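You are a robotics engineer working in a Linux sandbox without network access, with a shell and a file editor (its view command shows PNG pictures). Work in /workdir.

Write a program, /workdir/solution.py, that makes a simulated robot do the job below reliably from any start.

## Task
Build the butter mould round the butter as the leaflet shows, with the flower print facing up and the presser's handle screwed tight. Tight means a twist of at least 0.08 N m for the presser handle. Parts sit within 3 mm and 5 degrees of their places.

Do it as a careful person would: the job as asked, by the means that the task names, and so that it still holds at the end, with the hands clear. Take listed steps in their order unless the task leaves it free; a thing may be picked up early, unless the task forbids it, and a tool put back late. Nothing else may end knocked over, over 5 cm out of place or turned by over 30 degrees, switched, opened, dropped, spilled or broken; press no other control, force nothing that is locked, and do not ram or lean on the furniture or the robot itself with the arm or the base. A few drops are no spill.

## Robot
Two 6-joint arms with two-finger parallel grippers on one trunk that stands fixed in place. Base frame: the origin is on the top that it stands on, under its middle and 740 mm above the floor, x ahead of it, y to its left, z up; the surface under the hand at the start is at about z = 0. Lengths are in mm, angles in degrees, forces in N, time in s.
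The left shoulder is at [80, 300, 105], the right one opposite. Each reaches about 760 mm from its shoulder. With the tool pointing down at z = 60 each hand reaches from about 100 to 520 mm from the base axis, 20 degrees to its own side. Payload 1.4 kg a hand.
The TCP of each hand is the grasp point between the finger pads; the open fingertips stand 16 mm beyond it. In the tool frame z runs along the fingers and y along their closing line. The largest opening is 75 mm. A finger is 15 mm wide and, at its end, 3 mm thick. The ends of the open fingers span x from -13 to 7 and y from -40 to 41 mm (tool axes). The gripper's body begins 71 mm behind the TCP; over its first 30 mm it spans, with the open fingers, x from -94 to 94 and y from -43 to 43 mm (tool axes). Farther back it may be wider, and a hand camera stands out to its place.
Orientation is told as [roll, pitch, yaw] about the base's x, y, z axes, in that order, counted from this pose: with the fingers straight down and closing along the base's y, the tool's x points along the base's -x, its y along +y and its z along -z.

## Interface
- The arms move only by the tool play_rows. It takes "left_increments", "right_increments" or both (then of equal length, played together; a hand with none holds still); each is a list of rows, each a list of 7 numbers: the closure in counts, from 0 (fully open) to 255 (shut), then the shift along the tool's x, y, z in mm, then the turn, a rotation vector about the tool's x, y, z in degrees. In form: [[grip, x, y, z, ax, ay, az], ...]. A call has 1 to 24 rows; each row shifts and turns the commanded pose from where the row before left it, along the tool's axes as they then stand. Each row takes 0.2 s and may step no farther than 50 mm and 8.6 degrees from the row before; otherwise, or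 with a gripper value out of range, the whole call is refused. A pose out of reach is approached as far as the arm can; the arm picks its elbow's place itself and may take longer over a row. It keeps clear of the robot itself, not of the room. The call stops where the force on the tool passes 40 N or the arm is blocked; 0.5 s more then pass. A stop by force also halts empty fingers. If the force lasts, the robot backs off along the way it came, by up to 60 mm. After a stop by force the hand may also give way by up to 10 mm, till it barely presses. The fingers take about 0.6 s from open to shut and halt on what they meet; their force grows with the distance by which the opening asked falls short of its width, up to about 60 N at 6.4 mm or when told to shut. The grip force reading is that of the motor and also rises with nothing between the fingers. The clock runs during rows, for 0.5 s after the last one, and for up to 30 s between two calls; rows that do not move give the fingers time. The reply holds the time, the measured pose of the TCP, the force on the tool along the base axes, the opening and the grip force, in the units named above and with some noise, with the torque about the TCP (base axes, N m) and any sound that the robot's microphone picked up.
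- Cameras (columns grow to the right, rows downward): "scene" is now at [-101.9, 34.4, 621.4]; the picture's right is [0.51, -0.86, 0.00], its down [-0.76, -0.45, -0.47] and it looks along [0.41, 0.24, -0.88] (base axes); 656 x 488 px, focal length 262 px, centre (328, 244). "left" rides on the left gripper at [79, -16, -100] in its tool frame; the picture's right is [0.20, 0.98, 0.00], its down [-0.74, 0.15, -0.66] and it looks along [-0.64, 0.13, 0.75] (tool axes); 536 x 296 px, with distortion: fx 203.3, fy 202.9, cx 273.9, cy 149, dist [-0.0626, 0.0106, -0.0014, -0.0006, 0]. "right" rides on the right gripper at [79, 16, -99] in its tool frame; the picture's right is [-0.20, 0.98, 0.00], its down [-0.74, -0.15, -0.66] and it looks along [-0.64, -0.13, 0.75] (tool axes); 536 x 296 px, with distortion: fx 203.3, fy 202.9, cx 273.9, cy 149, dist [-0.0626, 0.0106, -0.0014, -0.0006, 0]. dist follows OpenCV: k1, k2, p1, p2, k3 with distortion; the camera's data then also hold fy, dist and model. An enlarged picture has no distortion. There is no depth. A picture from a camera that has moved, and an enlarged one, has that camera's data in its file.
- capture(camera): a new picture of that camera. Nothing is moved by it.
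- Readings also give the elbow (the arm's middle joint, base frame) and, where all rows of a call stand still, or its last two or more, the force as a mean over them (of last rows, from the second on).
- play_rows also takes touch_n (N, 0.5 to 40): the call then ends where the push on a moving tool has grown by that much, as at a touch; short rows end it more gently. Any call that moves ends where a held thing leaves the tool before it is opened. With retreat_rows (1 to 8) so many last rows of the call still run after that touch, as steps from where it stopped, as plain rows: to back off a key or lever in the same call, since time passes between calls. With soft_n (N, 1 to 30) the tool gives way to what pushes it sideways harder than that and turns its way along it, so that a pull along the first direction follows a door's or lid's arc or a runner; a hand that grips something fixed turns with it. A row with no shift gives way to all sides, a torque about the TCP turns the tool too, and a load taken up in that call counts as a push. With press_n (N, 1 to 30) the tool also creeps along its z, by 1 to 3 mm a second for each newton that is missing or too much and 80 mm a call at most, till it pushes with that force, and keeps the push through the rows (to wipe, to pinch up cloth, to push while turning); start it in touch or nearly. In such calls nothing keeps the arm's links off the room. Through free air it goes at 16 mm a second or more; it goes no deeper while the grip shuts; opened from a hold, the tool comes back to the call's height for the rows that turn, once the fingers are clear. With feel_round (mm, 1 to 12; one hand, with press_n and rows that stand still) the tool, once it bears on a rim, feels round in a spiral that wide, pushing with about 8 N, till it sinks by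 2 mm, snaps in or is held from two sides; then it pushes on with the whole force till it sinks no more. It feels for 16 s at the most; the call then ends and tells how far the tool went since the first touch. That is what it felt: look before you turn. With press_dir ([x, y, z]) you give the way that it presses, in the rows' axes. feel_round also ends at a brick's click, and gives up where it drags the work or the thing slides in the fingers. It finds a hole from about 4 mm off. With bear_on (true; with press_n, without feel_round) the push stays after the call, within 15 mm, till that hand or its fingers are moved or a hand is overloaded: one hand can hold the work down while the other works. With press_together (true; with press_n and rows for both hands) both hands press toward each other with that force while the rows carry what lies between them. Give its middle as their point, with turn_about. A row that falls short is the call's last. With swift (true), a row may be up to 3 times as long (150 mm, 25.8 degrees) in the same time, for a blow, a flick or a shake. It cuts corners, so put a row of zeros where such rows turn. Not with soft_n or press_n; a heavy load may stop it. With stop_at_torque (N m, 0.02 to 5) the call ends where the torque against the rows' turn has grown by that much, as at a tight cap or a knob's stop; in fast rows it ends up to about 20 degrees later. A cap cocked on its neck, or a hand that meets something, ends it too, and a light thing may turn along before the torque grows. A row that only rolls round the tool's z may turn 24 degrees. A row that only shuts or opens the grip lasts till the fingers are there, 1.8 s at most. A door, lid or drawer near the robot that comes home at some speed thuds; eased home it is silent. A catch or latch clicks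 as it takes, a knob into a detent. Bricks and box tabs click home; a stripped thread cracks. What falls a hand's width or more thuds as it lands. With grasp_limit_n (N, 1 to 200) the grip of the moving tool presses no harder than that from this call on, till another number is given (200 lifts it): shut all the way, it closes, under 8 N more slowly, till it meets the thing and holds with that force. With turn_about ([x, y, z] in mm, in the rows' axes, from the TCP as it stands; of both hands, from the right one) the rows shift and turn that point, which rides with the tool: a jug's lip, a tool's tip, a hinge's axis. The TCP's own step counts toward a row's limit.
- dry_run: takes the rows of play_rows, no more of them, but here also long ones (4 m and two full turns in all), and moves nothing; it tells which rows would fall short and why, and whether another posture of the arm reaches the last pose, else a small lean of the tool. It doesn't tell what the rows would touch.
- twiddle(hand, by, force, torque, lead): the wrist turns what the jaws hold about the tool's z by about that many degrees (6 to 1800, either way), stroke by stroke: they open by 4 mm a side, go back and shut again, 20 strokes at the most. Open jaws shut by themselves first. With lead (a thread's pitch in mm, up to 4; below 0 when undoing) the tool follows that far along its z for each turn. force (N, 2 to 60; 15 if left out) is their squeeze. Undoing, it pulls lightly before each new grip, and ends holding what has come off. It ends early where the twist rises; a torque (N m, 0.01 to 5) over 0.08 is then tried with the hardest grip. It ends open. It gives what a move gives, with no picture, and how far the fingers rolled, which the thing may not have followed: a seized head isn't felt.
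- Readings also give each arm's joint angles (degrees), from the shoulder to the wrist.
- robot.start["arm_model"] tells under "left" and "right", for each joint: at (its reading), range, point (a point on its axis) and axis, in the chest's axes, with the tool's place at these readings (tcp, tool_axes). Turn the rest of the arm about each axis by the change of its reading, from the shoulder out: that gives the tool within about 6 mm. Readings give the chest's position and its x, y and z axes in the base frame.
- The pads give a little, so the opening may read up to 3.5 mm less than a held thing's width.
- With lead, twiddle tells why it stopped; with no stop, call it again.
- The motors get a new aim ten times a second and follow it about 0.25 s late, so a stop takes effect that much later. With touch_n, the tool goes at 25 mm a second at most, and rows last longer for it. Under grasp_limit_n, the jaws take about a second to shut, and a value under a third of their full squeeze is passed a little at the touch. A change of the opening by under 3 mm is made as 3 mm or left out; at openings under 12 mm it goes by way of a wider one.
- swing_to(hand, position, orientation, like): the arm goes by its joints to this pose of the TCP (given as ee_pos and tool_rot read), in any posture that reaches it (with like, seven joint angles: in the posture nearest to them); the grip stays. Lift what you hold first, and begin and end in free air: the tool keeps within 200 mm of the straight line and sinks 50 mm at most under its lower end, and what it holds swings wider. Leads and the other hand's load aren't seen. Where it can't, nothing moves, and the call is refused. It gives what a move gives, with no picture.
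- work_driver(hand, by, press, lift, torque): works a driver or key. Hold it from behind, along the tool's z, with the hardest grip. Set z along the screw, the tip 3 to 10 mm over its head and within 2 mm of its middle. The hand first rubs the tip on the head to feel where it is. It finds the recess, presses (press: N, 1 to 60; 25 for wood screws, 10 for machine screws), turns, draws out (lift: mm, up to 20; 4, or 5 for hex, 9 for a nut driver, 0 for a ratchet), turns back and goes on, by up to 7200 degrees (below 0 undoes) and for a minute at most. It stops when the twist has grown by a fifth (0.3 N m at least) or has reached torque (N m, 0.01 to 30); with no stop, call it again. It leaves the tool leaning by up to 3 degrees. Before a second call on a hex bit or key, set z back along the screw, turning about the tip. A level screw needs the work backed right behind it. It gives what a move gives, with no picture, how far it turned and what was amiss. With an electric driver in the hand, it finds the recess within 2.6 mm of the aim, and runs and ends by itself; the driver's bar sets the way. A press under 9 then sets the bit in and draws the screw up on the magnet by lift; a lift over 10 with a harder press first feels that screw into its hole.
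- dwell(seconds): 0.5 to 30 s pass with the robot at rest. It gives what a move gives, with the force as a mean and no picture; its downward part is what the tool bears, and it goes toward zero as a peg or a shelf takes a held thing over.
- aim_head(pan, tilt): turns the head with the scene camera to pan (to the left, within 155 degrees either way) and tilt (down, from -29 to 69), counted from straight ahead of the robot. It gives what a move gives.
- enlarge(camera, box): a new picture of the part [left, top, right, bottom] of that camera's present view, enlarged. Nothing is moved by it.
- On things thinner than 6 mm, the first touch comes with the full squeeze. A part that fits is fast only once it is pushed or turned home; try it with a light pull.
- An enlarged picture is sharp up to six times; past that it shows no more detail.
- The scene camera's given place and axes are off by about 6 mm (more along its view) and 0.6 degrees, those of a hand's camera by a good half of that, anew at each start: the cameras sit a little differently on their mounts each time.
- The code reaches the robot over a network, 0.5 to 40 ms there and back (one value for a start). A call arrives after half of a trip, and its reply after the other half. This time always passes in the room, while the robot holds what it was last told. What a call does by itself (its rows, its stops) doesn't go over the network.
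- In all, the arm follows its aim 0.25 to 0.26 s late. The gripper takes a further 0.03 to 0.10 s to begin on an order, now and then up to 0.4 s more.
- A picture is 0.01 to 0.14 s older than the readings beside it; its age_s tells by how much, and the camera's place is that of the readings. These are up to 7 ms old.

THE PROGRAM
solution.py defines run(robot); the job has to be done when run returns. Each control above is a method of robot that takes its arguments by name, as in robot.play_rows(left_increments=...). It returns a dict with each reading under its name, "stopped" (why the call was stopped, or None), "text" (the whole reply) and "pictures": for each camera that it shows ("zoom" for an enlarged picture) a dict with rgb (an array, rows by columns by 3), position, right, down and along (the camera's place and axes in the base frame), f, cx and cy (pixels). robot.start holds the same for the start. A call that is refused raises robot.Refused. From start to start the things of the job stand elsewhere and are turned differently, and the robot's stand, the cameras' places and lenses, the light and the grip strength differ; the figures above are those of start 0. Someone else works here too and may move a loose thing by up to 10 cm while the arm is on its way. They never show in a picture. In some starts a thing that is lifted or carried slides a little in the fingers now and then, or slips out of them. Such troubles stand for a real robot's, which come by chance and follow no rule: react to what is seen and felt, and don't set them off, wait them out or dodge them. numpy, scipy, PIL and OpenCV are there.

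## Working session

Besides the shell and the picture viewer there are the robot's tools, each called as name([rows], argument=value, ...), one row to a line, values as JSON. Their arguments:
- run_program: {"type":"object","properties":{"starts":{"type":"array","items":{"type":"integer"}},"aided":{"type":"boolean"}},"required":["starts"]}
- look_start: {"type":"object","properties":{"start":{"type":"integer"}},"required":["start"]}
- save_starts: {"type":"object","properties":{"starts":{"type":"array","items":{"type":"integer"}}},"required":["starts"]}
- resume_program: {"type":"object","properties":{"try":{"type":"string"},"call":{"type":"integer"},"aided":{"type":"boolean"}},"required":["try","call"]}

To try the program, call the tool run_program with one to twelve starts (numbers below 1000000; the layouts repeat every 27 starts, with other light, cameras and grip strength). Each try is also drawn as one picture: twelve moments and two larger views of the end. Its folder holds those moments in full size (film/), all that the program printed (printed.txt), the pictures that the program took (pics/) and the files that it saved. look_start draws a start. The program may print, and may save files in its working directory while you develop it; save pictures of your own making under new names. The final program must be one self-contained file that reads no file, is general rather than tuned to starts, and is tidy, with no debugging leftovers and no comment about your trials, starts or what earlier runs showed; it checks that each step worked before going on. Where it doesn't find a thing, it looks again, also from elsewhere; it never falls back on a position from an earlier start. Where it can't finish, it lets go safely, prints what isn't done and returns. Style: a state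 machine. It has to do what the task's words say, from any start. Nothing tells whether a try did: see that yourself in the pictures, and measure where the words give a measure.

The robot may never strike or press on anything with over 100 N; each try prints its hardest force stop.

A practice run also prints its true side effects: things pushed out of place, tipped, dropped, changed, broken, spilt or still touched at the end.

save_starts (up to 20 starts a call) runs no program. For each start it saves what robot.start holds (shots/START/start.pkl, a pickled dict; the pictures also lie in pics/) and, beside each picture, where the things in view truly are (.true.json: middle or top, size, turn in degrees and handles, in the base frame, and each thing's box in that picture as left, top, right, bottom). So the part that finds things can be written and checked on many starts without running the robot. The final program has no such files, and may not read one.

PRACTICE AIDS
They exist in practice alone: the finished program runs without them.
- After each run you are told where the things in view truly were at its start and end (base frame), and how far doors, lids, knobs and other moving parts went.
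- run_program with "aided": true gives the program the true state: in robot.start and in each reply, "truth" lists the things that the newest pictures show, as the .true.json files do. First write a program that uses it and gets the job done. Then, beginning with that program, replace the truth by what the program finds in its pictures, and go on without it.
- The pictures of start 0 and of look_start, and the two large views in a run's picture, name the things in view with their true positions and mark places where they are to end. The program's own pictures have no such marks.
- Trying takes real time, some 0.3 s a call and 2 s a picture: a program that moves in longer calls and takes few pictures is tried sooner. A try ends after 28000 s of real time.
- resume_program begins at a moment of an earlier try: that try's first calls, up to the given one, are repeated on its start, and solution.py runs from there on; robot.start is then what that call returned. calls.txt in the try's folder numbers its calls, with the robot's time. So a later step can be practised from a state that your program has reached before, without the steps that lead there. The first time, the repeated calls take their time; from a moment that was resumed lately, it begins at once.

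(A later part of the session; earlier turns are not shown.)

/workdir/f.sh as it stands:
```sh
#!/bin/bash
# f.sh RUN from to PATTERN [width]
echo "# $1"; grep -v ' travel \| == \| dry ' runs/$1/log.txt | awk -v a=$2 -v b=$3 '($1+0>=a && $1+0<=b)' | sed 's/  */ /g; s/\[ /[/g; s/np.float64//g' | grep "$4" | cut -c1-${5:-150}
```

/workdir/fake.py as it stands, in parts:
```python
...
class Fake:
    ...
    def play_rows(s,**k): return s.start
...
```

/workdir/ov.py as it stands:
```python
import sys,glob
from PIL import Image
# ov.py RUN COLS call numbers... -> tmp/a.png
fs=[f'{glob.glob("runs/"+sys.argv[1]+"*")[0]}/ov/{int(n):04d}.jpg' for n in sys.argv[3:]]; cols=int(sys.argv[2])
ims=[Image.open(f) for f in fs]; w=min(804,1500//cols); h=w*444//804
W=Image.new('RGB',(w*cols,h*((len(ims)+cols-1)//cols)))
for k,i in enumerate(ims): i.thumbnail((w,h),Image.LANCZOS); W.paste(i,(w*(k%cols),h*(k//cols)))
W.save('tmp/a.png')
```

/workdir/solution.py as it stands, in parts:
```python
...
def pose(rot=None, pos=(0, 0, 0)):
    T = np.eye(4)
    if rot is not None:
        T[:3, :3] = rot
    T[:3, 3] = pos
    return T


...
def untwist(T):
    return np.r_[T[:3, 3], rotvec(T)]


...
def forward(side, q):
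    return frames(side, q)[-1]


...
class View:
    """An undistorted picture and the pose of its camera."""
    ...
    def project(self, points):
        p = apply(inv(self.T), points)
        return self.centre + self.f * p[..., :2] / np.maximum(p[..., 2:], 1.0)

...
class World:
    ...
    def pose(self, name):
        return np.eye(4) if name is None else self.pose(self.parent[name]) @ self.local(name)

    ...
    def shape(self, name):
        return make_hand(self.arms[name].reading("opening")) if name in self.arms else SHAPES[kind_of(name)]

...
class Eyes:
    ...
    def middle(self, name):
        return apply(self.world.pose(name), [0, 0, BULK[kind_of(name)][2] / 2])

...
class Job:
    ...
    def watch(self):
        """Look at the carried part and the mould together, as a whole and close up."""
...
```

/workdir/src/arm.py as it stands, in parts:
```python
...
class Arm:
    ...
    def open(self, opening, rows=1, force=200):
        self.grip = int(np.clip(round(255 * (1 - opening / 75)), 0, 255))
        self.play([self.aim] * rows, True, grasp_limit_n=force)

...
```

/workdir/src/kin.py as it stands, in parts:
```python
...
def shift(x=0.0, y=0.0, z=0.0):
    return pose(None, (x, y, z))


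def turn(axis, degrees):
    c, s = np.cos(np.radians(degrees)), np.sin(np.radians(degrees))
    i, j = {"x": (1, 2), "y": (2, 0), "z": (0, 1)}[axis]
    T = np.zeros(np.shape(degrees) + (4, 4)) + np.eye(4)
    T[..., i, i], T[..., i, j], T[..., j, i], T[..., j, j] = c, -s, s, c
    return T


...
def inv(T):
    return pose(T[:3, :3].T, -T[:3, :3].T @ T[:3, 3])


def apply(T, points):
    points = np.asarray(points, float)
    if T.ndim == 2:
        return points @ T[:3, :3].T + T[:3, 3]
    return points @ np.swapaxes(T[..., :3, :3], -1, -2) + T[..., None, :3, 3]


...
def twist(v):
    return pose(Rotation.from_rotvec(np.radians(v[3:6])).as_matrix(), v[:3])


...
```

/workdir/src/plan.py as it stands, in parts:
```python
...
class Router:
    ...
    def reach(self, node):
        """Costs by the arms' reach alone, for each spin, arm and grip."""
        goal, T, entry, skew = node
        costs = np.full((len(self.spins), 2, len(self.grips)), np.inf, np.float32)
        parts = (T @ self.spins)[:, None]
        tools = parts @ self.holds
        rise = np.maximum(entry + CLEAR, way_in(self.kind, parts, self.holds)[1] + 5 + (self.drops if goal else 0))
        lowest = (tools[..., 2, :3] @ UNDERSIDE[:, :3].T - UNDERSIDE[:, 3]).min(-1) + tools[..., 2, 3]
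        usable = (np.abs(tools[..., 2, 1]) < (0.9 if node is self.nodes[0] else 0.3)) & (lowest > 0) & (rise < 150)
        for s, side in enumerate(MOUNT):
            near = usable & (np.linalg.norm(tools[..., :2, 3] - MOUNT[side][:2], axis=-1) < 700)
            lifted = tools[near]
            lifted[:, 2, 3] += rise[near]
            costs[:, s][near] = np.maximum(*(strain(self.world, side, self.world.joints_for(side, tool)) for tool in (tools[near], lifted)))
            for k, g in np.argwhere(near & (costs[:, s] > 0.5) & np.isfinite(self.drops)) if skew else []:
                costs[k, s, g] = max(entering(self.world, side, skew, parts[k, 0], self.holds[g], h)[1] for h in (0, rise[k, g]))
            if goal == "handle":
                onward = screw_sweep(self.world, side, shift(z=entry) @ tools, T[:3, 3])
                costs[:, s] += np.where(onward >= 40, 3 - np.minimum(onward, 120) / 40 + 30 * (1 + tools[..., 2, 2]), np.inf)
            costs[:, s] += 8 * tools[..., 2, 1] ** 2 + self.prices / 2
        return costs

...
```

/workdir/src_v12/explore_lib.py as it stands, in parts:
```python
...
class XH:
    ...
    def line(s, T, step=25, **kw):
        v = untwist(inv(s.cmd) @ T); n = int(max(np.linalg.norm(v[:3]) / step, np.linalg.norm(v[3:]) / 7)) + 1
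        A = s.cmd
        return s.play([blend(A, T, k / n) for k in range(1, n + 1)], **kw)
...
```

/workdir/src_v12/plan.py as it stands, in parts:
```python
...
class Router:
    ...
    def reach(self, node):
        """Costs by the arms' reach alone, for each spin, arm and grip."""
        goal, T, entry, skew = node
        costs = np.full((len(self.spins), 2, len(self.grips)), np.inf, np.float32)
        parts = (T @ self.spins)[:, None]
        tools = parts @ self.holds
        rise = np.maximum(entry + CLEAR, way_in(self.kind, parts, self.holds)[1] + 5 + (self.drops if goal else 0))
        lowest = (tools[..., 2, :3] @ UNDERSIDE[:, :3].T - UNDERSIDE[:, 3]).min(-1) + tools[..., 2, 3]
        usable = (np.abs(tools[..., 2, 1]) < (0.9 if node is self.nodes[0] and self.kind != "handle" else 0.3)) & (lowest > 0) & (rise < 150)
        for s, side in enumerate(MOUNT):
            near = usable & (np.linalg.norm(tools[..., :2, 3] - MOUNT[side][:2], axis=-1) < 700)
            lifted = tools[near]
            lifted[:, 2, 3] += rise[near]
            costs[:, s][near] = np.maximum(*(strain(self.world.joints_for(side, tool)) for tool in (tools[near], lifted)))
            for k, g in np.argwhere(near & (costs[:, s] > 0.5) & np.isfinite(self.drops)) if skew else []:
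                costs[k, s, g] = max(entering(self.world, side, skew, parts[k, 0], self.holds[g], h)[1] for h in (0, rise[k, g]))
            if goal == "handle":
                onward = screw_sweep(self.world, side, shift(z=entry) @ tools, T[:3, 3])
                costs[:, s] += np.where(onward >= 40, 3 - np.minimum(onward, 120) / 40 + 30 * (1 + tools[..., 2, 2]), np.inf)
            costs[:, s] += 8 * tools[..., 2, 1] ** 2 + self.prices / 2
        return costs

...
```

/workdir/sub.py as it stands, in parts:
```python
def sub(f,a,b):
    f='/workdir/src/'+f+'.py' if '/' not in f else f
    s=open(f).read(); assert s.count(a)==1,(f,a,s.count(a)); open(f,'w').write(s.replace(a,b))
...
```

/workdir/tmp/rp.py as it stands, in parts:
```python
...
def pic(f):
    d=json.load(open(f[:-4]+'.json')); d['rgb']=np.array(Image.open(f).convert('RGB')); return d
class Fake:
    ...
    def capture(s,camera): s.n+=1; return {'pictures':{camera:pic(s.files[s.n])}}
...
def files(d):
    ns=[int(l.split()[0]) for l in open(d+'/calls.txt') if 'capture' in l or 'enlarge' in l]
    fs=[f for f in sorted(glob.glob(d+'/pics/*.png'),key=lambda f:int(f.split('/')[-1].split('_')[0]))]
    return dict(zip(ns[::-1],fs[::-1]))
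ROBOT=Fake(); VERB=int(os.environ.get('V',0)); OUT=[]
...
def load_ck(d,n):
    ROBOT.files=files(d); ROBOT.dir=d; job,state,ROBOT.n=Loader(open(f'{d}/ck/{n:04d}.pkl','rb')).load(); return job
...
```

```bash
cd /workdir && cat > /tmp/e3.py <<'EOF'
from sub import *
sub('plan','(0.9 if node is self.nodes[0] else 0.3)','(0.9 if node is self.nodes[0] and self.kind != "handle" else 0.3)')
EOF
PYTHONPATH=. python3 /tmp/e3.py; cat tmp/bt.py; python3 tmp/bt.py butter 052 | cut -c1-260; cat src/harness.py
```

```text
# history of a part's true offset in the base's axes: bt.py KIND RUN
import sys,re,glob,numpy as np
kind=sys.argv[1]
for d in sorted(glob.glob(f'/workdir/runs/{sys.argv[2]}*')):
    base=None; out=[]; st=''; last=None
    for l in open(d+'/log.txt'):
        w=l.split()
        if len(w)>3 and w[2]=='==': st=w[3][:4]+(':'+w[4][:2] if len(w)>4 else '')
        if ' TRUTH ' in l:
            for m in re.findall(r"(\w+)\((-?\d+),(-?\d+),(-?\d+) y(-?\d+) t(\d+)\)",l):
                v=list(map(int,m[1:]))
                if m[0]=='base': base=v
                if m[0]==kind and base and abs(v[2]-{'butter':64,'presser':103}[kind])<2:
                    a=np.radians(base[3]); dx,dy=v[0]-base[0],v[1]-base[1]; o=np.array([dx*np.cos(a)+dy*np.sin(a),-dx*np.sin(a)+dy*np.cos(a)])
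                    if np.hypot(*o)<15 and (last is None or np.hypot(*(o-last))>1.2): out.append('%s %s(%.1f,%.1f)'%(w[0],st,*o)); last=o
    print(d.split('start')[-1],*out[:8])
224 105 line:bu(1.8,-2.2) 123 rele:bu(0.9,-1.1) 650 rele:pr(1.1,0.9)
231 106 rele:bu(0.9,0.4)
243 176 line:bu(-2.0,-0.3) 182 line:bu(-0.8,-1.1) 515 gras:si(0.0,0.0) 727 reco:si(-0.8,-1.1)
244 123 line:bu(0.1,-1.0) 128 line:bu(2.1,-0.7) 184 line:bu(0.3,-2.0) 185 line:bu(1.1,-0.9) 195 rele:bu(-0.0,-0.0) 335 rele:en(6.1,-0.2) 374 push:en(3.0,0.4)
245 105 line:bu(-0.4,-0.9)
246 92 carr:bu(-2.3,1.6) 102 line:bu(-1.6,2.8) 161 line:bu(-1.2,0.8)
247 110 rele:bu(0.8,-1.2) 731 scre:ha(-0.4,-2.0)
248 108 rele:bu(1.1,-2.0) 156 line:bu(0.0,0.0)
249 140 rele:bu(1.0,0.2)
250 98 rele:bu(-0.6,1.3)
251 101 rele:bu(-0.2,-2.0) 150 line:bu(0.9,-1.1) 151 line:bu(-0.2,-2.0) 155 rele:bu(1.1,0.9) 214 push:si(-0.0,-0.0)
252 101 rele:bu(1.0,1.0) 156 line:bu(0.0,0.0)


# ================================================================ development harness
import pickle, os, time, traceback
np.set_printoptions(precision=2, suppress=True, linewidth=200)
LOG = open("log.txt", "w")
os.makedirs("ov", exist_ok=True); os.makedirs("ck", exist_ok=True)
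class Counted:
    def __init__(s, robot, n=0): s._r, s.n, s.t = robot, n, 0
    def __getattr__(s, k):
        v = getattr(s._r, k)
        if k in ("start", "Refused"): return v
        def call(**kw):
            s.n += 1; r = v(**kw); s.t = r.get("time_s", s.t)
            if r.get("stopped"): trace("STOPPED", k, r["stopped"])
            if "out of reach" in r.get("text", ""): trace("STOPPED reach", r["text"].split("out of reach")[1][:150].replace("\n", " "))
            snd = r.get("sound") or r.get("sounds")
            if snd: trace("SOUND", snd)
            elif any(w in r.get("text", "") for w in ("hear", "sound", "thud", "click", "crack")): trace("TEXT", r["text"][-300:])
            if "truth" in r: log_truth(r["truth"])
            return r
        return call
KNOWN = []
SHORT = {"butter mould base": "base", "flower print plate": "plate", "chilled butter block": "butter", "grooved side board": "side", "end board": "end", "clamping yoke": "yoke", "presser plate": "presser", "presser handle": "handle"}
def log_truth(things):
    things = things["things"] if isinstance(things, dict) else things
    now = [(SHORT.get(t["name"], t["name"]), *map(int, t["centre"]), int(t["yaw"]), int(t["tilt"])) for t in things]
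    new = [t for t in now if t not in KNOWN]
    names = [t[0] for t in now]
    KNOWN[:] = [t for t in KNOWN if t not in now and names.count(t[0]) < (2 if t[0] in ("side", "end", "yoke") else 1)][-30:] + now
    if new: trace(" TRUTH", *["%s(%d,%d,%d y%d t%d)" % t for t in new])
ROBOT = None
def trace(*a):
    print(f"{ROBOT.n:4d} {ROBOT.t:5.0f}", *[f"{x:.2f}" if isinstance(x, (float, np.floating)) else x for x in a], file=LOG, flush=True)
def show(job, view, label, num=None):
    if isinstance(view, list):
        for k, v in enumerate(view): show(job, v, label, ROBOT.n - len(view) + 1 + k)
        return compare(job, label)
    num = num or ROBOT.n
    w = job.world; view.T = w.pose(view.camera); k = 1.5
    im = cv2.resize(view.rgb, None, fx=k, fy=k, interpolation=cv2.INTER_CUBIC)
    names = [n for n in w.things() if n not in SCENERY and np.linalg.norm(w.pose(n)[:3, 3] - view.T[:3, 3]) < (450 if view.camera != "scene camera" else 2000)]
    for n in names + ([kind_of(view.camera)] if label == "fingers" else []):
        s = Samples(w.shape(n), w.pose(n), view, w.surroundings(view, [n]), 7.0)
        if not len(s.edge): continue
        off, tr = s.offsets(w.pose(n), 2.5)
        for p, o, t in zip(s.pixels, off, tr):
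            c = (0, 255, 0) if abs(o) < 0.8 and t > .3 else ((0, 200, 255) if t > .3 else (255, 0, 255))
            cv2.circle(im, tuple(np.round(((p + .5) * k - .5) * 16).astype(int).tolist()), 14, c, -1, cv2.LINE_AA, 4)
    cv2.putText(im, f"{num} {label}", (4, 16), 0, 0.55, (255, 255, 0), 2)
    cv2.imwrite(f"ov/{num:04d}.jpg", im[..., ::-1], [cv2.IMWRITE_JPEG_QUALITY, 88])
def compare(job, label):
    base = [t for t in KNOWN if t[0] == "base"]; name = job.leg.name
    if base and job.leg.goal and name in job.world.value:
        B = job.world.pose("base"); yaw = yaw_of(B) + wrap(base[-1][4] - yaw_of(B), 180)
        est = apply(inv(B) @ job.world.pose(name), [0, 0, 14.5 if name == "presser" else BULK[kind_of(name)][2] / 2])
        d = [(est - apply(inv(flat(*base[-1][1:3], yaw, 3)), t[1:4]), t[5]) for t in KNOWN if t[0] == kind_of(name)]
        if d: e, tilt = min(d[-2:], key=lambda x: np.linalg.norm(x[0])); trace("  ERR", label, kind_of(name), e, "tilt", float(np.degrees(np.arccos(min(job.world.pose(name)[2, 2], 1)))), tilt)
class Saver(pickle.Pickler):
    def persistent_id(s, o):
        if o is ROBOT: return "ROBOT"
        if isinstance(o, type) and globals().get(o.__name__) is o: return o.__name__
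class Loader(pickle.Unpickler):
    def persistent_load(s, k): return globals()[k]
def mark(job, state):
    trace("==", state.__name__, job.leg.name if job.leg else "")
    for v in [job.eyes.table, *job.eyes.lens.values()]:
        if v is not None: v.slopes = {}
    if job.eyes.table is not None: job.eyes.table.maps = {k: job.eyes.table.maps[k] for k in ("table", "top")}; job.eyes.table.colour = None
    for v in job.eyes.lens.values(): v.colour = v.rgb = None
    for a in job.arms.values(): a.reply = {k: v for k, v in a.reply.items() if k != "pictures"}
    if state.__name__ in CHECKPOINTS:
        with open(f"ck/{ROBOT.n:04d}.pkl", "wb") as f: Saver(f).dump((job, state.__name__, ROBOT.n))
CHECKPOINTS = ("choose", "line_up", "push", "screw", "check", "grasp", "give_up", "carry", "recover", "regrip")
def run(robot):
    global ROBOT
    ROBOT = Counted(robot); t0 = time.time()
    try:
        if RESUME:
            job, state, ROBOT.n = Loader(open(RESUME, "rb")).load()
            job.run(getattr(job, ENTER or state))
        else:
            job = Job(ROBOT); job.run(job.wake)
    except Exception:
        trace(traceback.format_exc()); print(traceback.format_exc()[-600:])
    trace("END real", time.time() - t0, "cpu", time.process_time())
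```

```bash
cd /workdir && ./f.sh 052_start244 300 400 "==\|SETBACK\|LEG\|pushed\| watch\|CHECK\|MISHAP\|relaxed\|opened\|TRUTH" 190 | grep -v ERR | head -70
```

```text
# 052_start244
 309 366 TRUTH end(331,407,42 y-9 t1)
 310 367 TRUTH end(330,406,62 y-9 t1)
 311 372 TRUTH end(317,137,161 y-97 t0)
 312 373 TRUTH end(315,134,160 y-98 t0)
 314 374 TRUTH end(316,133,146 y-99 t1)
 317 374 watch [0.91 3.4 83.91 0.77 0.13 -0.55] in hand [0.04 -0.03 -0.6 0.69 -0.04 -0. ]
 318 379 TRUTH end(318,136,140 y-98 t1)
 321 379 watch [0.13 0.26 78.06 0.5 0.37 0.11] in hand [0.1 -0.02 -0.82 0.68 -0.04 -0.06]
 322 382 TRUTH end(319,137,131 y-98 t1)
 323 382 TRUTH end(319,136,132 y-98 t1)
 324 383 TRUTH end(318,136,132 y-98 t0)
 327 383 watch [-0.31 -0.25 70.91 0.17 0.08 0.16] in hand [0.17 -0.03 -0.93 0.65 -0.09 -0.09]
 328 388 TRUTH end(319,136,123 y-98 t0)
 328 388 pushed 0 [-0.64 0.52 61.26 -0.05 -0.05 -0.11] [1.0, -1.7, 1.1]
 329 390 TRUTH end(318,136,65 y-98 t1)
 332 390 watch [-1.78 -0.13 3.44 0.35 1.74 0. ] in hand [0.79 0.05 -0.7 0.66 -1.67 -0.05]
 333 399 TRUTH end(318,136,65 y-98 t0)
 333 399 relaxed [-0.83 -0.29 -0.03]
 334 400 TRUTH end(319,136,65 y-98 t0)
 335 401 TRUTH butter(308,69,64 y-97 t0) end(319,136,62 y-98 t0)
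 335 401 opened [-0.64 -0.87 -0.05] 15.10
 344 409 CHECK end 1 True [0.85 0.04 -0.03 0.45 0.08 -0.18]
 344 409 LEG end 2 left end B lean 25.00 [-4.23 0. 78.75] 0.62 [303.56 14.85 27.75] 11.40
 355 427 TRUTH end(316,313,61 y-9 t1)
 356 433 TRUTH end(309,28,163 y-94 t1)
 357 434 TRUTH end(302,12,160 y-98 t1)
 359 435 TRUTH end(300,15,139 y-99 t1)
 362 435 watch [2.14 -1.22 77.29 -0.88 -0.72 -0.33] in hand [0.49 -0.08 0.75 -0.23 -0.11 0.02]
 363 440 TRUTH end(301,14,137 y-98 t0)
 366 440 watch [0.76 0.33 75.49 -0.14 -0.02 -0.19] in hand [0.52 -0.13 0.76 -0.26 -0.08 0.03]
 367 445 TRUTH end(302,14,133 y-98 t0)
 368 446 TRUTH end(301,14,132 y-98 t0)
 369 447 TRUTH end(301,15,131 y-98 t0)
 372 447 watch [0.3 -0.3 70.12 0.17 -0.03 0.11] in hand [0.53 -0.15 0.74 -0.27 -0.08 0.03]
 373 452 TRUTH side(342,71,58 y-98 t1) end(302,15,123 y-98 t0)
 373 452 pushed 0 [0.1 0.8 61.43 -0.14 0.04 -0.04] [2.0, -2.6, 1.8]
 374 455 TRUTH butter(309,72,64 y-97 t0) side(341,70,58 y-98 t0) end(301,14,71 y-98 t2) end(318,135,62 y-98 t0)
 377 455 MISHAP end 2 [0.58 0.55 0.6 0.51 0.52] [3.97 -0.03 0.22 -0.06 -3.15 0.08]
 377 455 watch [3.23 0.47 9.75 0.82 -2.54 -0.06] in hand [0.06 -0.21 0.58 -0.36 3.06 -0.03]
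 378 462 relaxed [-0.58 -0.43 0.36]
 380 464 TRUTH end(301,14,62 y-98 t0) side(271,80,58 y82 t11)
 380 464 opened [-0.74 -0.31 0.17] 14.30
 385 466 MISHAP side 2 [0.16 0.22 0.22 0.58 0.58] [-0.23 -0.32 1.02 -10.95 0.15 0.05]
 389 477 CHECK end 2 True [-6.68 0.16 -0.07 0.42 0.37 -0.12]
 389 477 LEG side 2 left side A lean 15.00 [-85.41 -0. 69.14] 2.07 [279.66 79.44 19.79] 12
 398 497 TRUTH end(301,13,62 y-98 t0) side(278,79,58 y82 t0)
 399 498 relaxed [-0.13 -0.16 0.41]
```

```bash
cd /workdir && ./f.sh 052_start244 186 340 "butter(\|LEG\|off butter\|base(" 190 | head -40; python3 ov.py 052_start244 3 325 326 330 331 338 339
```

```text
# 052_start244
 189 214 TRUTH butter(309,77,67 y-97 t0)
 190 215 TRUTH butter(308,75,64 y-97 t0)
 195 220 TRUTH butter(309,75,64 y-97 t0)
 207 237 off butter [0.67 0.86 0. -0. 0.02 1.24]
 207 237 LEG side 2 left side A lean 15.00 [-72.41 -0. 73.14] 0.74 [281.18 79.17 19.77] 12
 210 246 LEG side 2 left side A lean 15.00 [-72.41 -0. 73.14] 0.33 [281.52 78.96 19.75] 12
 255 300 off butter [0.61 0.68 0.05 0.02 0.03 1.37]
 255 300 LEG side 1 left side B lean 5.00 [-74.13 -0. 72.51] 0.57 [343.26 71.1 19.83] 12
 299 351 off butter [0.73 0.53 -0.02 0.05 0.12 1.17]
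 299 351 LEG end 1 left end A lean 20.00 [-3.42 0. 78.76] 0.43 [319.74 135.96 27.84] 11.40
 335 401 TRUTH butter(308,69,64 y-97 t0) end(319,136,62 y-98 t0)
```

View /workdir/tmp/a.png

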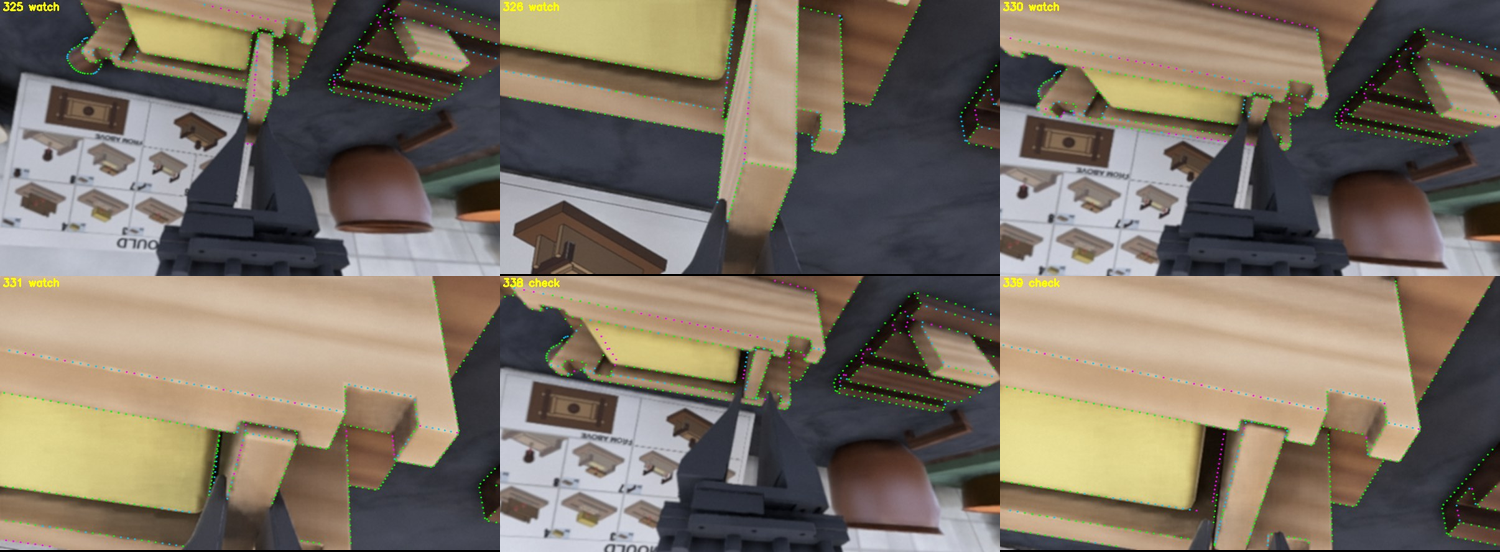

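```bash
cd /workdir && cat > tmp/c38.py <<'EOF'
exec(open('/workdir/tmp/rp.py').read().split("if __name__")[0])
import re
R=[]
for d in sorted(glob.glob('runs/0[3-5]*/log.txt')):
    if d[5:8] in('047','048','049','053','054','055','035','039') or d[5:8]<'033': continue
    L=open(d).read().splitlines()
    for i,l in enumerate(L):
        if '== release' in l and l.split()[4]=='end':
            j=next((k for k in range(i,len(L)) if '== check' in L[k]),i); nxt=L[i:j]
            prev=[x for x in L[max(i-60,0):i] if ' watch [' in x]
            leg=[x for x in L[:i] if ' LEG ' in x][-1]
            if 'TRUTH' in ''.join(nxt) and prev and ' None ' not in leg and leg.split()[-1]!='58':
                t=max([int(m) for x in nxt for m in re.findall(r'side\(\S+,5\d y\S+ t(\d+)',x)]+[0])
                bs=lambda ls:[np.array(m,float) for x in ls for m in re.findall(r'butter\((-?\d+),(-?\d+),',x)]
                j2=next((k for k in range(j,len(L)) if ' CHECK ' in L[k]),j)
                b0=bs(L[:i])[-1]; b1=(bs(L[i:j2]) or [b0])[-1]
                vs=[np.array(x.split(),float) for x in re.findall(r'\[(.*?)\]',prev[-1])]
                g=np.array(re.findall(r'\[(.*?)\]',leg)[0].split(),float); lean=float(leg.split('lean')[1].split()[0])
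                tool=shift(*g)@turn('y',180-lean)@inv(twist(vs[1]))
                tip=apply(tool,[(6.5,0,16),(-6,0,16)])[:,2]+25+vs[0][2]-85
                rl=[np.array(re.findall(r'\[(.*?)\]',x)[0].split(),float)[2] for x in nxt if 'opened' in x] or [0]
                R.append((np.hypot(*(b1-b0)),t,tip.min(),vs[0][2],lean,rl[0],int(d[5:8]),int(d.split('start')[1].split('/')[0]),int(l.split()[0])))
R=np.array(R); np.set_printoptions(precision=1,suppress=True,linewidth=150); print(R[R[:,0]>1.5])
for a,b in ((-9,1),(1,2),(2,3),(3,4),(4,5),(5,6),(6,8),(8,99)):
    m=(R[:,2]>=a)&(R[:,2]<b); print(a,b,m.sum(),'butter',(R[m,0]>1.5).sum(),'side',(R[m,1]>3).sum())
EOF
python3 tmp/c38.py
```

```text
[[  4.1   0.    2.2   0.8  20.   -0.3  41.  137.  228. ]
 [  3.    0.    1.6   2.   20.   -0.6  41.  144.  252. ]
 [  6.1   0.    4.6   3.4  20.   -0.1  52.  244.  332. ]]
-9 1 0 butter 0 side 0
1 2 6 butter 1 side 0
2 3 17 butter 1 side 0
3 4 26 butter 0 side 0
4 5 33 butter 1 side 0
5 6 29 butter 0 side 2
6 8 28 butter 0 side 7
8 99 10 butter 0 side 5
```

```bash
cd /workdir && ./f.sh 041_start137 224 236 "butter(\|relaxed\|opened\| watch \[" 190; ./f.sh 041_start144 248 260 "butter(\|relaxed\|opened\| watch \[" 190; grep -h "butter(" runs/041_start137/log.txt | sed -n '/^ 1[0-9][0-9]/p' | tail -1 | cut -c1-100;  grep -h "butter(" runs/041_start144/log.txt | sed -n '/^ 1[0-9][0-9]/p' | tail -1 | cut -c1-100; sed -n '333,337p' runs/052_start244/calls.txt | cut -c1-200; ls runs/052_start244/ck | tr '\n' ' ' | cut -c1-400; cat tmp/lagx.py | head -30
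```

```text
# 041_start137
 228 243 watch [1.09 0.23 0.8 0.3 -0.12 -0.01] in hand [-0.04 -0.02 -0.15 -0.15 -0.65 0.23]
 229 246 relaxed [-0.31 -0. -0.28]
 231 248 TRUTH plate(402,66,34 y-156 t0) butter(404,68,64 y24 t0)
 231 248 opened [-0.32 0.35 -0.28] 14.70
# 041_start144
 252 279 watch [-1.25 0.29 1.96 -0.14 1.02 0.27] in hand [-0.88 0.06 -1.68 0.58 -1.11 -0.14]
 253 284 relaxed [0.27 -0.16 -0.7 ]
 255 287 TRUTH butter(420,-214,64 y91 t0) end(422,-278,62 y-88 t0)
 255 287 opened [0.15 0.79 -0.61] 15.00
 179   189  TRUTH butter(400,67,64 y24 t0) side(415,37,59 y-156 t0)
333 398.7 s play_rows
334 399.9 s play_rows
335 400.8 s play_rows
336 401.5 s play_rows
337 402.8 s play_rows
0024.pkl 0027.pkl 0030.pkl 0040.pkl 0054.pkl 0061.pkl 0064.pkl 0072.pkl 0077.pkl 0088.pkl 0097.pkl 0104.pkl 0107.pkl 0116.pkl 0119.pkl 0134.pkl 0145.pkl 0157.pkl 0161.pkl 0171.pkl 0174.pkl 0197.pkl 0207.pkl 0210.pkl 0213.pkl 0221.pkl 0225.pkl 0239.pkl 0248.pkl 0255.pkl 0259.pkl 0267.pkl 0270.pkl 0283.pkl 0292.pkl 0299.pkl 0302.pkl 0310.pkl 0314.pkl 0327.pkl 0337.pkl 0344.pkl 0347.pkl 0355.pkl 0359
PATIENCE=6
def wake(self):
  for side,sg in (('left',1),('right',-1)):
    arm=self.arms[side]; raised = np.array([-10*sg, -5, 85, 20, 0, 0])
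    arm.swing([arm.q - [0, 35, 0, 0, 0, 0], raised])
    for sync in (0,1):
        if sync: arm.take_aim()
        arm.swing([np.r_[120*sg, raised[1:]]])
        for q in ([120*sg,30,30,70,0,0],[100*sg,0,100,50,30,90]):
            e=[]
            for s in (-1,1):
                arm.swing([np.array(q)+s*4.]); arm.swing([np.array(q,float)],0.3); e.append(arm.aim-arm.q)
            trace("L",side,sync,(e[0]+e[1])/2,(e[0]-e[1])/2)
        arm.swing([np.r_[120*sg, raised[1:]],raised])
Job.wake=wake
```

```bash
cd /workdir && cat > tmp/raw.py <<'EOF'
def tr(r):
    t=r["truth"]; t=t["things"] if isinstance(t,dict) else t
    return [(x["name"].split()[1],x["centre"],x["tilt"]) for x in t if ("butter block" in x["name"] or "board" in x["name"]) and x["centre"][2]>50]
def step(robot,side,row,n=1,**kw):
    r=robot.play_rows(**{side+"_increments":[row]*n},**kw)
    print(row,kw,r["time_s"],r[side+"_ee_pos"],r[side+"_opening"],r[side+"_finger_force"],tr(r)); return r
EOF
cat tmp/raw.py > solution.py; cat >> solution.py <<'EOF'
def run(robot):
    s=robot.start; print(s["time_s"],s["left_ee_pos"],s["left_opening"],s["left_finger_force"]); print(tr(robot.capture(camera="left")))
    r=step(robot,"left",[204,0,0,0,0,0,0],grasp_limit_n=8); print(r["text"][:200])
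EOF
```

```text
(no output)
```

resume_program(try="052_start244", call=334, aided=true)

```text
start 244: the program ran to its end; ended at 401 s after 2 calls; force stops 0; side effects: none; picture: runs/056_start244/film.png
truly, at the start (base frame, mm): butter mould base middle [309.0, 75.0, 18.0], turned -98.0 degrees; flower print plate middle [182.0, -327.0, 6.0], turned -25.0 degrees; chilled butter block middle [238.0, -162.0, 28.0], turned -111.0 degrees; grooved side board middle [416.0, 346.0, 46.0], turned -99.0 degrees; end board middle [318.0, 314.0, 42.0], turned -9.0 degrees; clamping yoke middle [345.0, 550.0, 21.0], turned -129.0 degrees; grooved side board middle [371.0, 353.0, 46.0], turned -99.0 degrees; end board middle [333.0, 406.0, 42.0], turned -9.0 degrees; clamping yoke middle [517.0, 483.0, 21.0], turned -102.0 degrees; presser plate middle [115.0, 10.0, 15.0], turned 73.0 degrees; presser handle middle [396.0, -113.0, 17.0], turned 37.0 degrees; milk setting bowl middle [444.0, -456.0, 42.0], turned -105.0 degrees; butter saucer middle [238.0, -162.0, 6.0], turned -111.0 degrees; leaflet middle [586.0, -85.0, 133.0], turned -101.0 degrees; board rack middle [371.0, 353.0, 11.0], turned -99.0 degrees
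truly, at the end (base frame, mm): butter mould base middle [309.0, 75.0, 18.0], turned -98.0 degrees; chilled butter block middle [308.0, 69.0, 64.0], turned -97.0 degrees; grooved side board middle [341.0, 70.0, 58.0], turned -98.0 degrees; end board middle [318.0, 314.0, 42.0], turned -9.0 degrees; clamping yoke middle [345.0, 550.0, 21.0], turned -129.0 degrees; grooved side board middle [278.0, 79.0, 58.0], turned 82.0 degrees; end board middle [319.0, 136.0, 62.0], turned -98.0 degrees; clamping yoke middle [517.0, 483.0, 21.0], turned -102.0 degrees; presser plate middle [115.0, 10.0, 15.0], turned 73.0 degrees; presser handle middle [396.0, -113.0, 17.0], turned 37.0 degrees; board rack middle [371.0, 353.0, 11.0], turned -99.0 degrees; butter saucer middle [238.0, -162.0, 6.0], turned -111.0 degrees; leaflet middle [586.0, -85.0, 133.0], turned -101.0 degrees
399.9 [319.6, 137.0, 104.2] 11.1 10.3
[('butter', [309.0, 75.0, 64.0], 0), ('side', [341.0, 70.0, 58.0], 0), ('side', [278.0, 79.0, 58.0], 0), ('board', [319.0, 136.0, 65.0], 0)]
[204, 0, 0, 0, 0, 0, 0] {'grasp_limit_n': 8} 401.1 [319.8, 137.7, 104.4] 15.1 0.0 [('butter', [308.0, 69.0, 64.0], 0), ('side', [341.0, 70.0, 58.0], 0), ('side', [278.0, 79.0, 58.0], 0), ('board', [319.0, 136.0, 62.0], 0)]
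time_s: 401.1
left_ee_pos: [319.8, 137.7, 104.4]
left_tool_rot: [-0.2, -19.1, -7.6]
left_force: [-0.8, -1.4, -0.3]
left_mean force: [-0.05, -0.61, -0.36]
left_torque: [-0.02, 0.01, 0.05]
left_opening:
```

```bash
cd /workdir && cat tmp/raw.py > solution.py; cat >> solution.py <<'EOF'
def run(robot):
    print(tr(robot.capture(camera="left")))
    step(robot,"left",[255,-0.33*1.5,0,-0.94*1.5,0,0,0],2,grasp_limit_n=8)
    r=step(robot,"left",[204,0,0,0,0,0,0],grasp_limit_n=8)
    r=step(robot,"left",[180,0,0,0,0,0,0],grasp_limit_n=8)
    for k in range(9): step(robot,"left",[180,0.33*1.5,0,0.94*1.5,0,0,0]); step(robot,"left",[165,0,0,0,0,0,0]); robot.play_rows(left_increments=[[180,0,0,0,0,0,0]])
EOF
```

```text
(no output)
```

resume_program(try="052_start244", call=334, aided=true)

```text
start 244: the program ran to its end; ended at 426 s after 31 calls; force stops 0; side effects: none; picture: runs/057_start244/film.png
truly, at the start (base frame, mm): butter mould base middle [309.0, 75.0, 18.0], turned -98.0 degrees; flower print plate middle [182.0, -327.0, 6.0], turned -25.0 degrees; chilled butter block middle [238.0, -162.0, 28.0], turned -111.0 degrees; grooved side board middle [416.0, 346.0, 46.0], turned -99.0 degrees; end board middle [318.0, 314.0, 42.0], turned -9.0 degrees; clamping yoke middle [345.0, 550.0, 21.0], turned -129.0 degrees; grooved side board middle [371.0, 353.0, 46.0], turned -99.0 degrees; end board middle [333.0, 406.0, 42.0], turned -9.0 degrees; clamping yoke middle [517.0, 483.0, 21.0], turned -102.0 degrees; presser plate middle [115.0, 10.0, 15.0], turned 73.0 degrees; presser handle middle [396.0, -113.0, 17.0], turned 37.0 degrees; milk setting bowl middle [444.0, -456.0, 42.0], turned -105.0 degrees; butter saucer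 middle [238.0, -162.0, 6.0], turned -111.0 degrees; leaflet middle [586.0, -85.0, 133.0], turned -101.0 degrees; board rack middle [371.0, 353.0, 11.0], turned -99.0 degrees
truly, at the end (base frame, mm): butter mould base middle [309.0, 75.0, 18.0], turned -98.0 degrees; chilled butter block middle [308.0, 68.0, 64.0], turned -97.0 degrees; grooved side board middle [341.0, 70.0, 58.0], turned -98.0 degrees; end board middle [318.0, 314.0, 42.0], turned -9.0 degrees; clamping yoke middle [345.0, 550.0, 21.0], turned -129.0 degrees; grooved side board middle [278.0, 79.0, 58.0], turned 82.0 degrees; end board middle [318.0, 136.0, 62.0], turned -98.0 degrees; clamping yoke middle [517.0, 483.0, 21.0], turned -102.0 degrees; presser plate middle [115.0, 10.0, 15.0], turned 73.0 degrees; presser handle middle [396.0, -113.0, 17.0], turned 37.0 degrees; board rack middle [371.0, 353.0, 11.0], turned -99.0 degrees; butter saucer middle [238.0, -162.0, 6.0], turned -111.0 degrees; leaflet middle [586.0, -85.0, 133.0], turned -101.0 degrees
]
[180, 0.495, 0, 1.41, 0, 0, 0] {} 411.3 [321.5, 136.8, 104.8] 21.3 0.0 [('butter', [308.0, 68.0, 64.0], 0), ('side', [341.0, 70.0, 58.0], 0), ('side', [278.0, 79.0, 58.0], 0), ('board', [318.0, 136.0, 62.0], 0)]
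[165, 0, 0, 0, 0, 0, 0] {} 412.0 [321.4, 136.5, 104.8] 26.2 0.0 [('butter', [308.0, 68.0, 64.0], 0), ('side', [341.0, 70.0, 58.0], 0), ('side', [278.0, 79.0, 58.0], 0), ('board', [318.0, 136.0, 62.0], 0)]
[180, 0.495, 0, 1.41, 0, 0, 0] {} 413.7 [320.9, 136.8, 103.2] 22.1 0.0 [('butter', [308.0, 68.0, 64.0], 0), ('side', [341.0, 70.0, 58.0], 0), ('side', [278.0, 79.0, 58.0], 0), ('board', [318.0, 136.0, 62.0], 0)]
[165, 0, 0, 0, 0, 0, 0] {} 414.6 [320.8, 136.7, 103.2] 26.2 0.0 [('butter', [308.0, 68.0, 64.0], 0), ('side', [341.0, 70.0, 58.0], 0), ('side', [278.0, 79.0, 58.0], 0), ('board', [318.0, 136.0, 62.0], 0)]
[180, 0.495, 0, 1.41, 0, 0, 0] {} 416.0 [320.9, 137.0, 102.2] 23.2 0.1 [('butter', [308.0, 68.0, 64.0], 0), ('side', [341.0, 70.0, 58.0], 0), ('side', [278.0, 79.0, 58.0], 0), ('board', [318.0, 136.0, 62.0], 0)]
[165, 0, 0, 0, 0, 0, 0] {} 417.3 [320.7, 136.9, 102.1] 26.2 0.1 [('butter', [308.0, 68.0, 64.0], 0), ('side', [341.0, 70.0, 58.0], 0), ('side', [278.0, 79.0, 58.0], 0), ('board', [318.0, 136.0, 62.0], 0)]
[180, 0.495, 0, 1.41, 0, 0, 0] {} 418.9 [321.3, 137.0, 101.4] 23.2 0.0 [('butter', [308.0, 68.0, 64.0], 0), ('side', [341.0, 70.0, 58.0], 0), ('side', [278.0, 79.0, 58.0], 0), ('board', [318.0, 136.0, 62.0], 0)]
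[165, 0, 0, 0, 0, 0, 0] {} 420.1 [321.2, 136.8, 101.1] 26.2 0.1 [('butter', [308.0, 68.0, 64.0], 0), ('side', [341.0, 70.0, 58.0], 0), ('side', [278.0, 79.0, 58.0], 0), ('board', [318.0, 136.0, 62.0], 0)]
[180, 0.495, 0, 1.41, 0, 0, 0] {} 421.8 [320.4, 137.2, 98.9] 23.2 0.0 [('butter', [308.0, 68.0, 64.0], 0), ('side', [341.0, 70.0, 58.0], 0), ('side', [278.0, 79.0, 58.0], 0), ('board', [318.0, 136.0, 62.0], 0)]
[165, 0, 0, 0, 0, 0, 0] {} 423.0 [320.4, 137.1, 98.8] 26.2 0.0 [('butter', [308.0, 68.0, 64.0], 0), ('side', [341.0, 70.0, 58.0], 0), ('side', [278.0, 79.0, 58.0], 0), ('board', [318.0, 136.0, 62.0], 0)]
[180, 0.495, 0, 1.41, 0, 0, 0] {} 424.7 [320.6, 136.9, 98.5] 23.2 0.0 [('butter', [308.0, 68.0, 64.0], 0), ('side', [341.0, 70.0, 58.0], 0), ('side', [278.0, 79.0, 58.0], 0), ('board', [318.0, 136.0, 62.0], 0)]
[165, 0, 0, 0, 0, 0, 0] {} 425.4 [320.8, 136.9, 98.4] 26.2 0.0 [('butter', [308.0, 68.0, 64.0], 0), ('side', [341.0, 70.0, 58.0], 0), ('side', [278.0, 79.0, 58.0], 0), ('board', [318.0, 136.0, 62.0], 0)]
```

```bash
cd /workdir && head -8 runs/057_start244/printed.txt | sed "s/('side'[^)]*),//g" | cut -c1-200
```

```text
[('butter', [309.0, 75.0, 64.0], 0),   ('board', [319.0, 136.0, 65.0], 0)]
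[255, -0.495, 0, -1.41, 0, 0, 0] {'grasp_limit_n': 8} 400.8 [319.4, 137.1, 104.7] 11.1 9.8 [('butter', [309.0, 75.0, 64.0], 0),   ('board', [318.0, 136.0, 65.0], 0)]
[204, 0, 0, 0, 0, 0, 0] {'grasp_limit_n': 8} 401.7 [319.6, 137.5, 104.8] 15.1 0.1 [('butter', [309.0, 71.0, 64.0], 0),   ('board', [318.0, 136.0, 62.0], 0)]
[180, 0, 0, 0, 0, 0, 0] {'grasp_limit_n': 8} 402.6 [319.1, 137.6, 104.9] 21.9 0.1 [('butter', [309.0, 71.0, 64.0], 0),   ('board', [318.0, 136.0, 62.0], 0)]
[180, 0.495, 0, 1.41, 0, 0, 0] {} 403.4 [319.2, 137.7, 104.8] 21.9 0.1 [('butter', [309.0, 71.0, 64.0], 0),   ('board', [318.0, 136.0, 62.0], 0)]
[165, 0, 0, 0, 0, 0, 0] {} 404.1 [319.4, 137.9, 104.9] 25.9 0.1 [('butter', [309.0, 70.0, 64.0], 0),   ('board', [318.0, 136.0, 62.0], 0)]
[180, 0.495, 0, 1.41, 0, 0, 0] {} 406.0 [319.8, 137.6, 105.0] 21.9 0.0 [('butter', [309.0, 70.0, 64.0], 0),   ('board', [318.0, 136.0, 62.0], 0)]
[165, 0, 0, 0, 0, 0, 0] {} 407.0 [319.8, 137.6, 105.0] 25.9 0.1 [('butter', [308.0, 70.0, 64.0], 0),   ('board', [318.0, 136.0, 62.0], 0)]
```

```bash
cd /workdir; cat tmp/raw.py > solution.py; cat >> solution.py <<'EOF'
def run(robot):
    robot.capture(camera="left")
    def go(g,d,n=1):
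        r=robot.play_rows(left_increments=[[g,0.33*d,0,0.94*d,0,0,0]]*n,grasp_limit_n=8); t=tr(r)
        return r["left_ee_pos"][2],r["left_opening"],t[0][1][1],t[-1][1][2]
    print(go(255,-4,3))
    print(go(204,0))
    for k in range(12): a=go(140,0); go(195,0); print(a,go(195,1.3)[0])
EOF
cat > tmp/c39.py <<'EOF'
exec(open('/workdir/tmp/rp.py').read().split("if __name__")[0])
job=load_ck('runs/052_start244',327); w=job.world
print('lens',untwist(inv(job.eyes.mount['left'])@w.value['left camera']))
ROBOT.n=329; job.gripping=lambda:True; job.watch()
print('tool est',w.pose('left')[:3,3],'read',forward('left',w.arms['left'].q)[:3,3],'end',job.eyes.middle('end 1'),'base',w.pose('base')[:3,3], 'tips',apply(w.pose('left'),[(6.5,0,16),(-6,0,16)]))
ims=[]
for n in (326,331):
    v=View(pic(ROBOT.files[n])); T=w.value['left camera']; v.T=T
    im=cv2.resize(v.rgb,None,fx=2,fy=2); im=(255*(im/255)**0.6).astype(np.uint8)
    for e in w.shape('left').edges:
        if e[:2,2].max()>0:
            p=v.project(e[:2])*2; cv2.line(im,tuple(p[0].astype(int).tolist()),tuple(p[1].astype(int).tolist()),(0,255,0),1)
    ims.append(im[200:,200:850])
cv2.imwrite('tmp/a.png',np.hstack(ims)[...,::-1])
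EOF
python3 tmp/c39.py
```

```text
lens [ 1.9   0.1  -6.07  0.44  0.16  0.24]
tool est [316.72 137.18 109.5 ] read [319.08 137.04 104.3 ] end [320.47 136.44  65.25] base [311.64  75.41   2.79] tips [[316.13 137.36  92.24]
 [327.75 135.69  96.53]]
```

View /workdir/tmp/a.png

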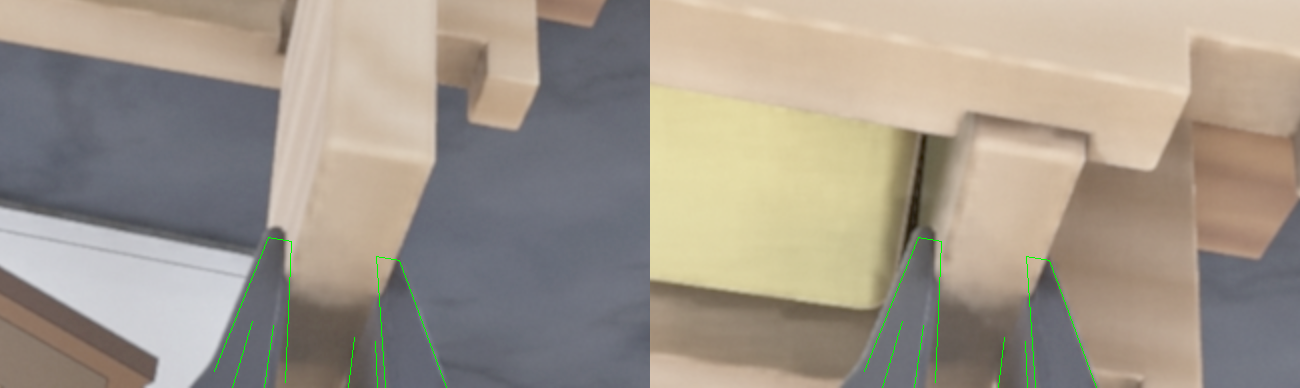

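resume_program(try="052_start244", call=334, aided=true)

```text
start 244: the program ran to its end; ended at 440 s after 39 calls; force stops 0; side effects: none; picture: runs/058_start244/film.png
truly, at the start (base frame, mm): butter mould base middle [309.0, 75.0, 18.0], turned -98.0 degrees; flower print plate middle [182.0, -327.0, 6.0], turned -25.0 degrees; chilled butter block middle [238.0, -162.0, 28.0], turned -111.0 degrees; grooved side board middle [416.0, 346.0, 46.0], turned -99.0 degrees; end board middle [318.0, 314.0, 42.0], turned -9.0 degrees; clamping yoke middle [345.0, 550.0, 21.0], turned -129.0 degrees; grooved side board middle [371.0, 353.0, 46.0], turned -99.0 degrees; end board middle [333.0, 406.0, 42.0], turned -9.0 degrees; clamping yoke middle [517.0, 483.0, 21.0], turned -102.0 degrees; presser plate middle [115.0, 10.0, 15.0], turned 73.0 degrees; presser handle middle [396.0, -113.0, 17.0], turned 37.0 degrees; milk setting bowl middle [444.0, -456.0, 42.0], turned -105.0 degrees; butter saucer middle [238.0, -162.0, 6.0], turned -111.0 degrees; leaflet middle [586.0, -85.0, 133.0], turned -101.0 degrees; board rack middle [371.0, 353.0, 11.0], turned -99.0 degrees
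truly, at the end (base frame, mm): butter mould base middle [309.0, 75.0, 18.0], turned -98.0 degrees; chilled butter block middle [309.0, 75.0, 64.0], turned -97.0 degrees; grooved side board middle [341.0, 70.0, 58.0], turned -98.0 degrees; end board middle [318.0, 314.0, 42.0], turned -9.0 degrees; clamping yoke middle [345.0, 550.0, 21.0], turned -129.0 degrees; grooved side board middle [278.0, 79.0, 58.0], turned 82.0 degrees; end board middle [318.0, 136.0, 62.0], turned -98.0 degrees; clamping yoke middle [517.0, 483.0, 21.0], turned -102.0 degrees; presser plate middle [115.0, 10.0, 15.0], turned 73.0 degrees; presser handle middle [396.0, -113.0, 17.0], turned 37.0 degrees; board rack middle [371.0, 353.0, 11.0], turned -99.0 degrees; butter saucer middle [238.0, -162.0, 6.0], turned -111.0 degrees; leaflet middle [586.0, -85.0, 133.0], turned -101.0 degrees
(112.9, 11.1, 75.0, 73.0)
(112.8, 15.1, 75.0, 62.0)
(112.8, 34.0, 75.0, 62.0) 112.8
(112.8, 34.0, 75.0, 62.0) 112.8
(112.8, 34.0, 75.0, 62.0) 112.7
(112.7, 34.0, 75.0, 62.0) 112.8
(112.7, 34.0, 75.0, 62.0) 112.2
(112.3, 34.0, 75.0, 62.0) 111.9
(111.9, 34.0, 75.0, 62.0) 111.3
(111.2, 34.0, 75.0, 62.0) 110.2
(110.1, 34.0, 75.0, 62.0) 108.9
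(108.9, 34.0, 75.0, 62.0) 107.8
(107.8, 34.0, 75.0, 62.0) 107.4
(106.1, 34.0, 75.0, 62.0) 105.7
```

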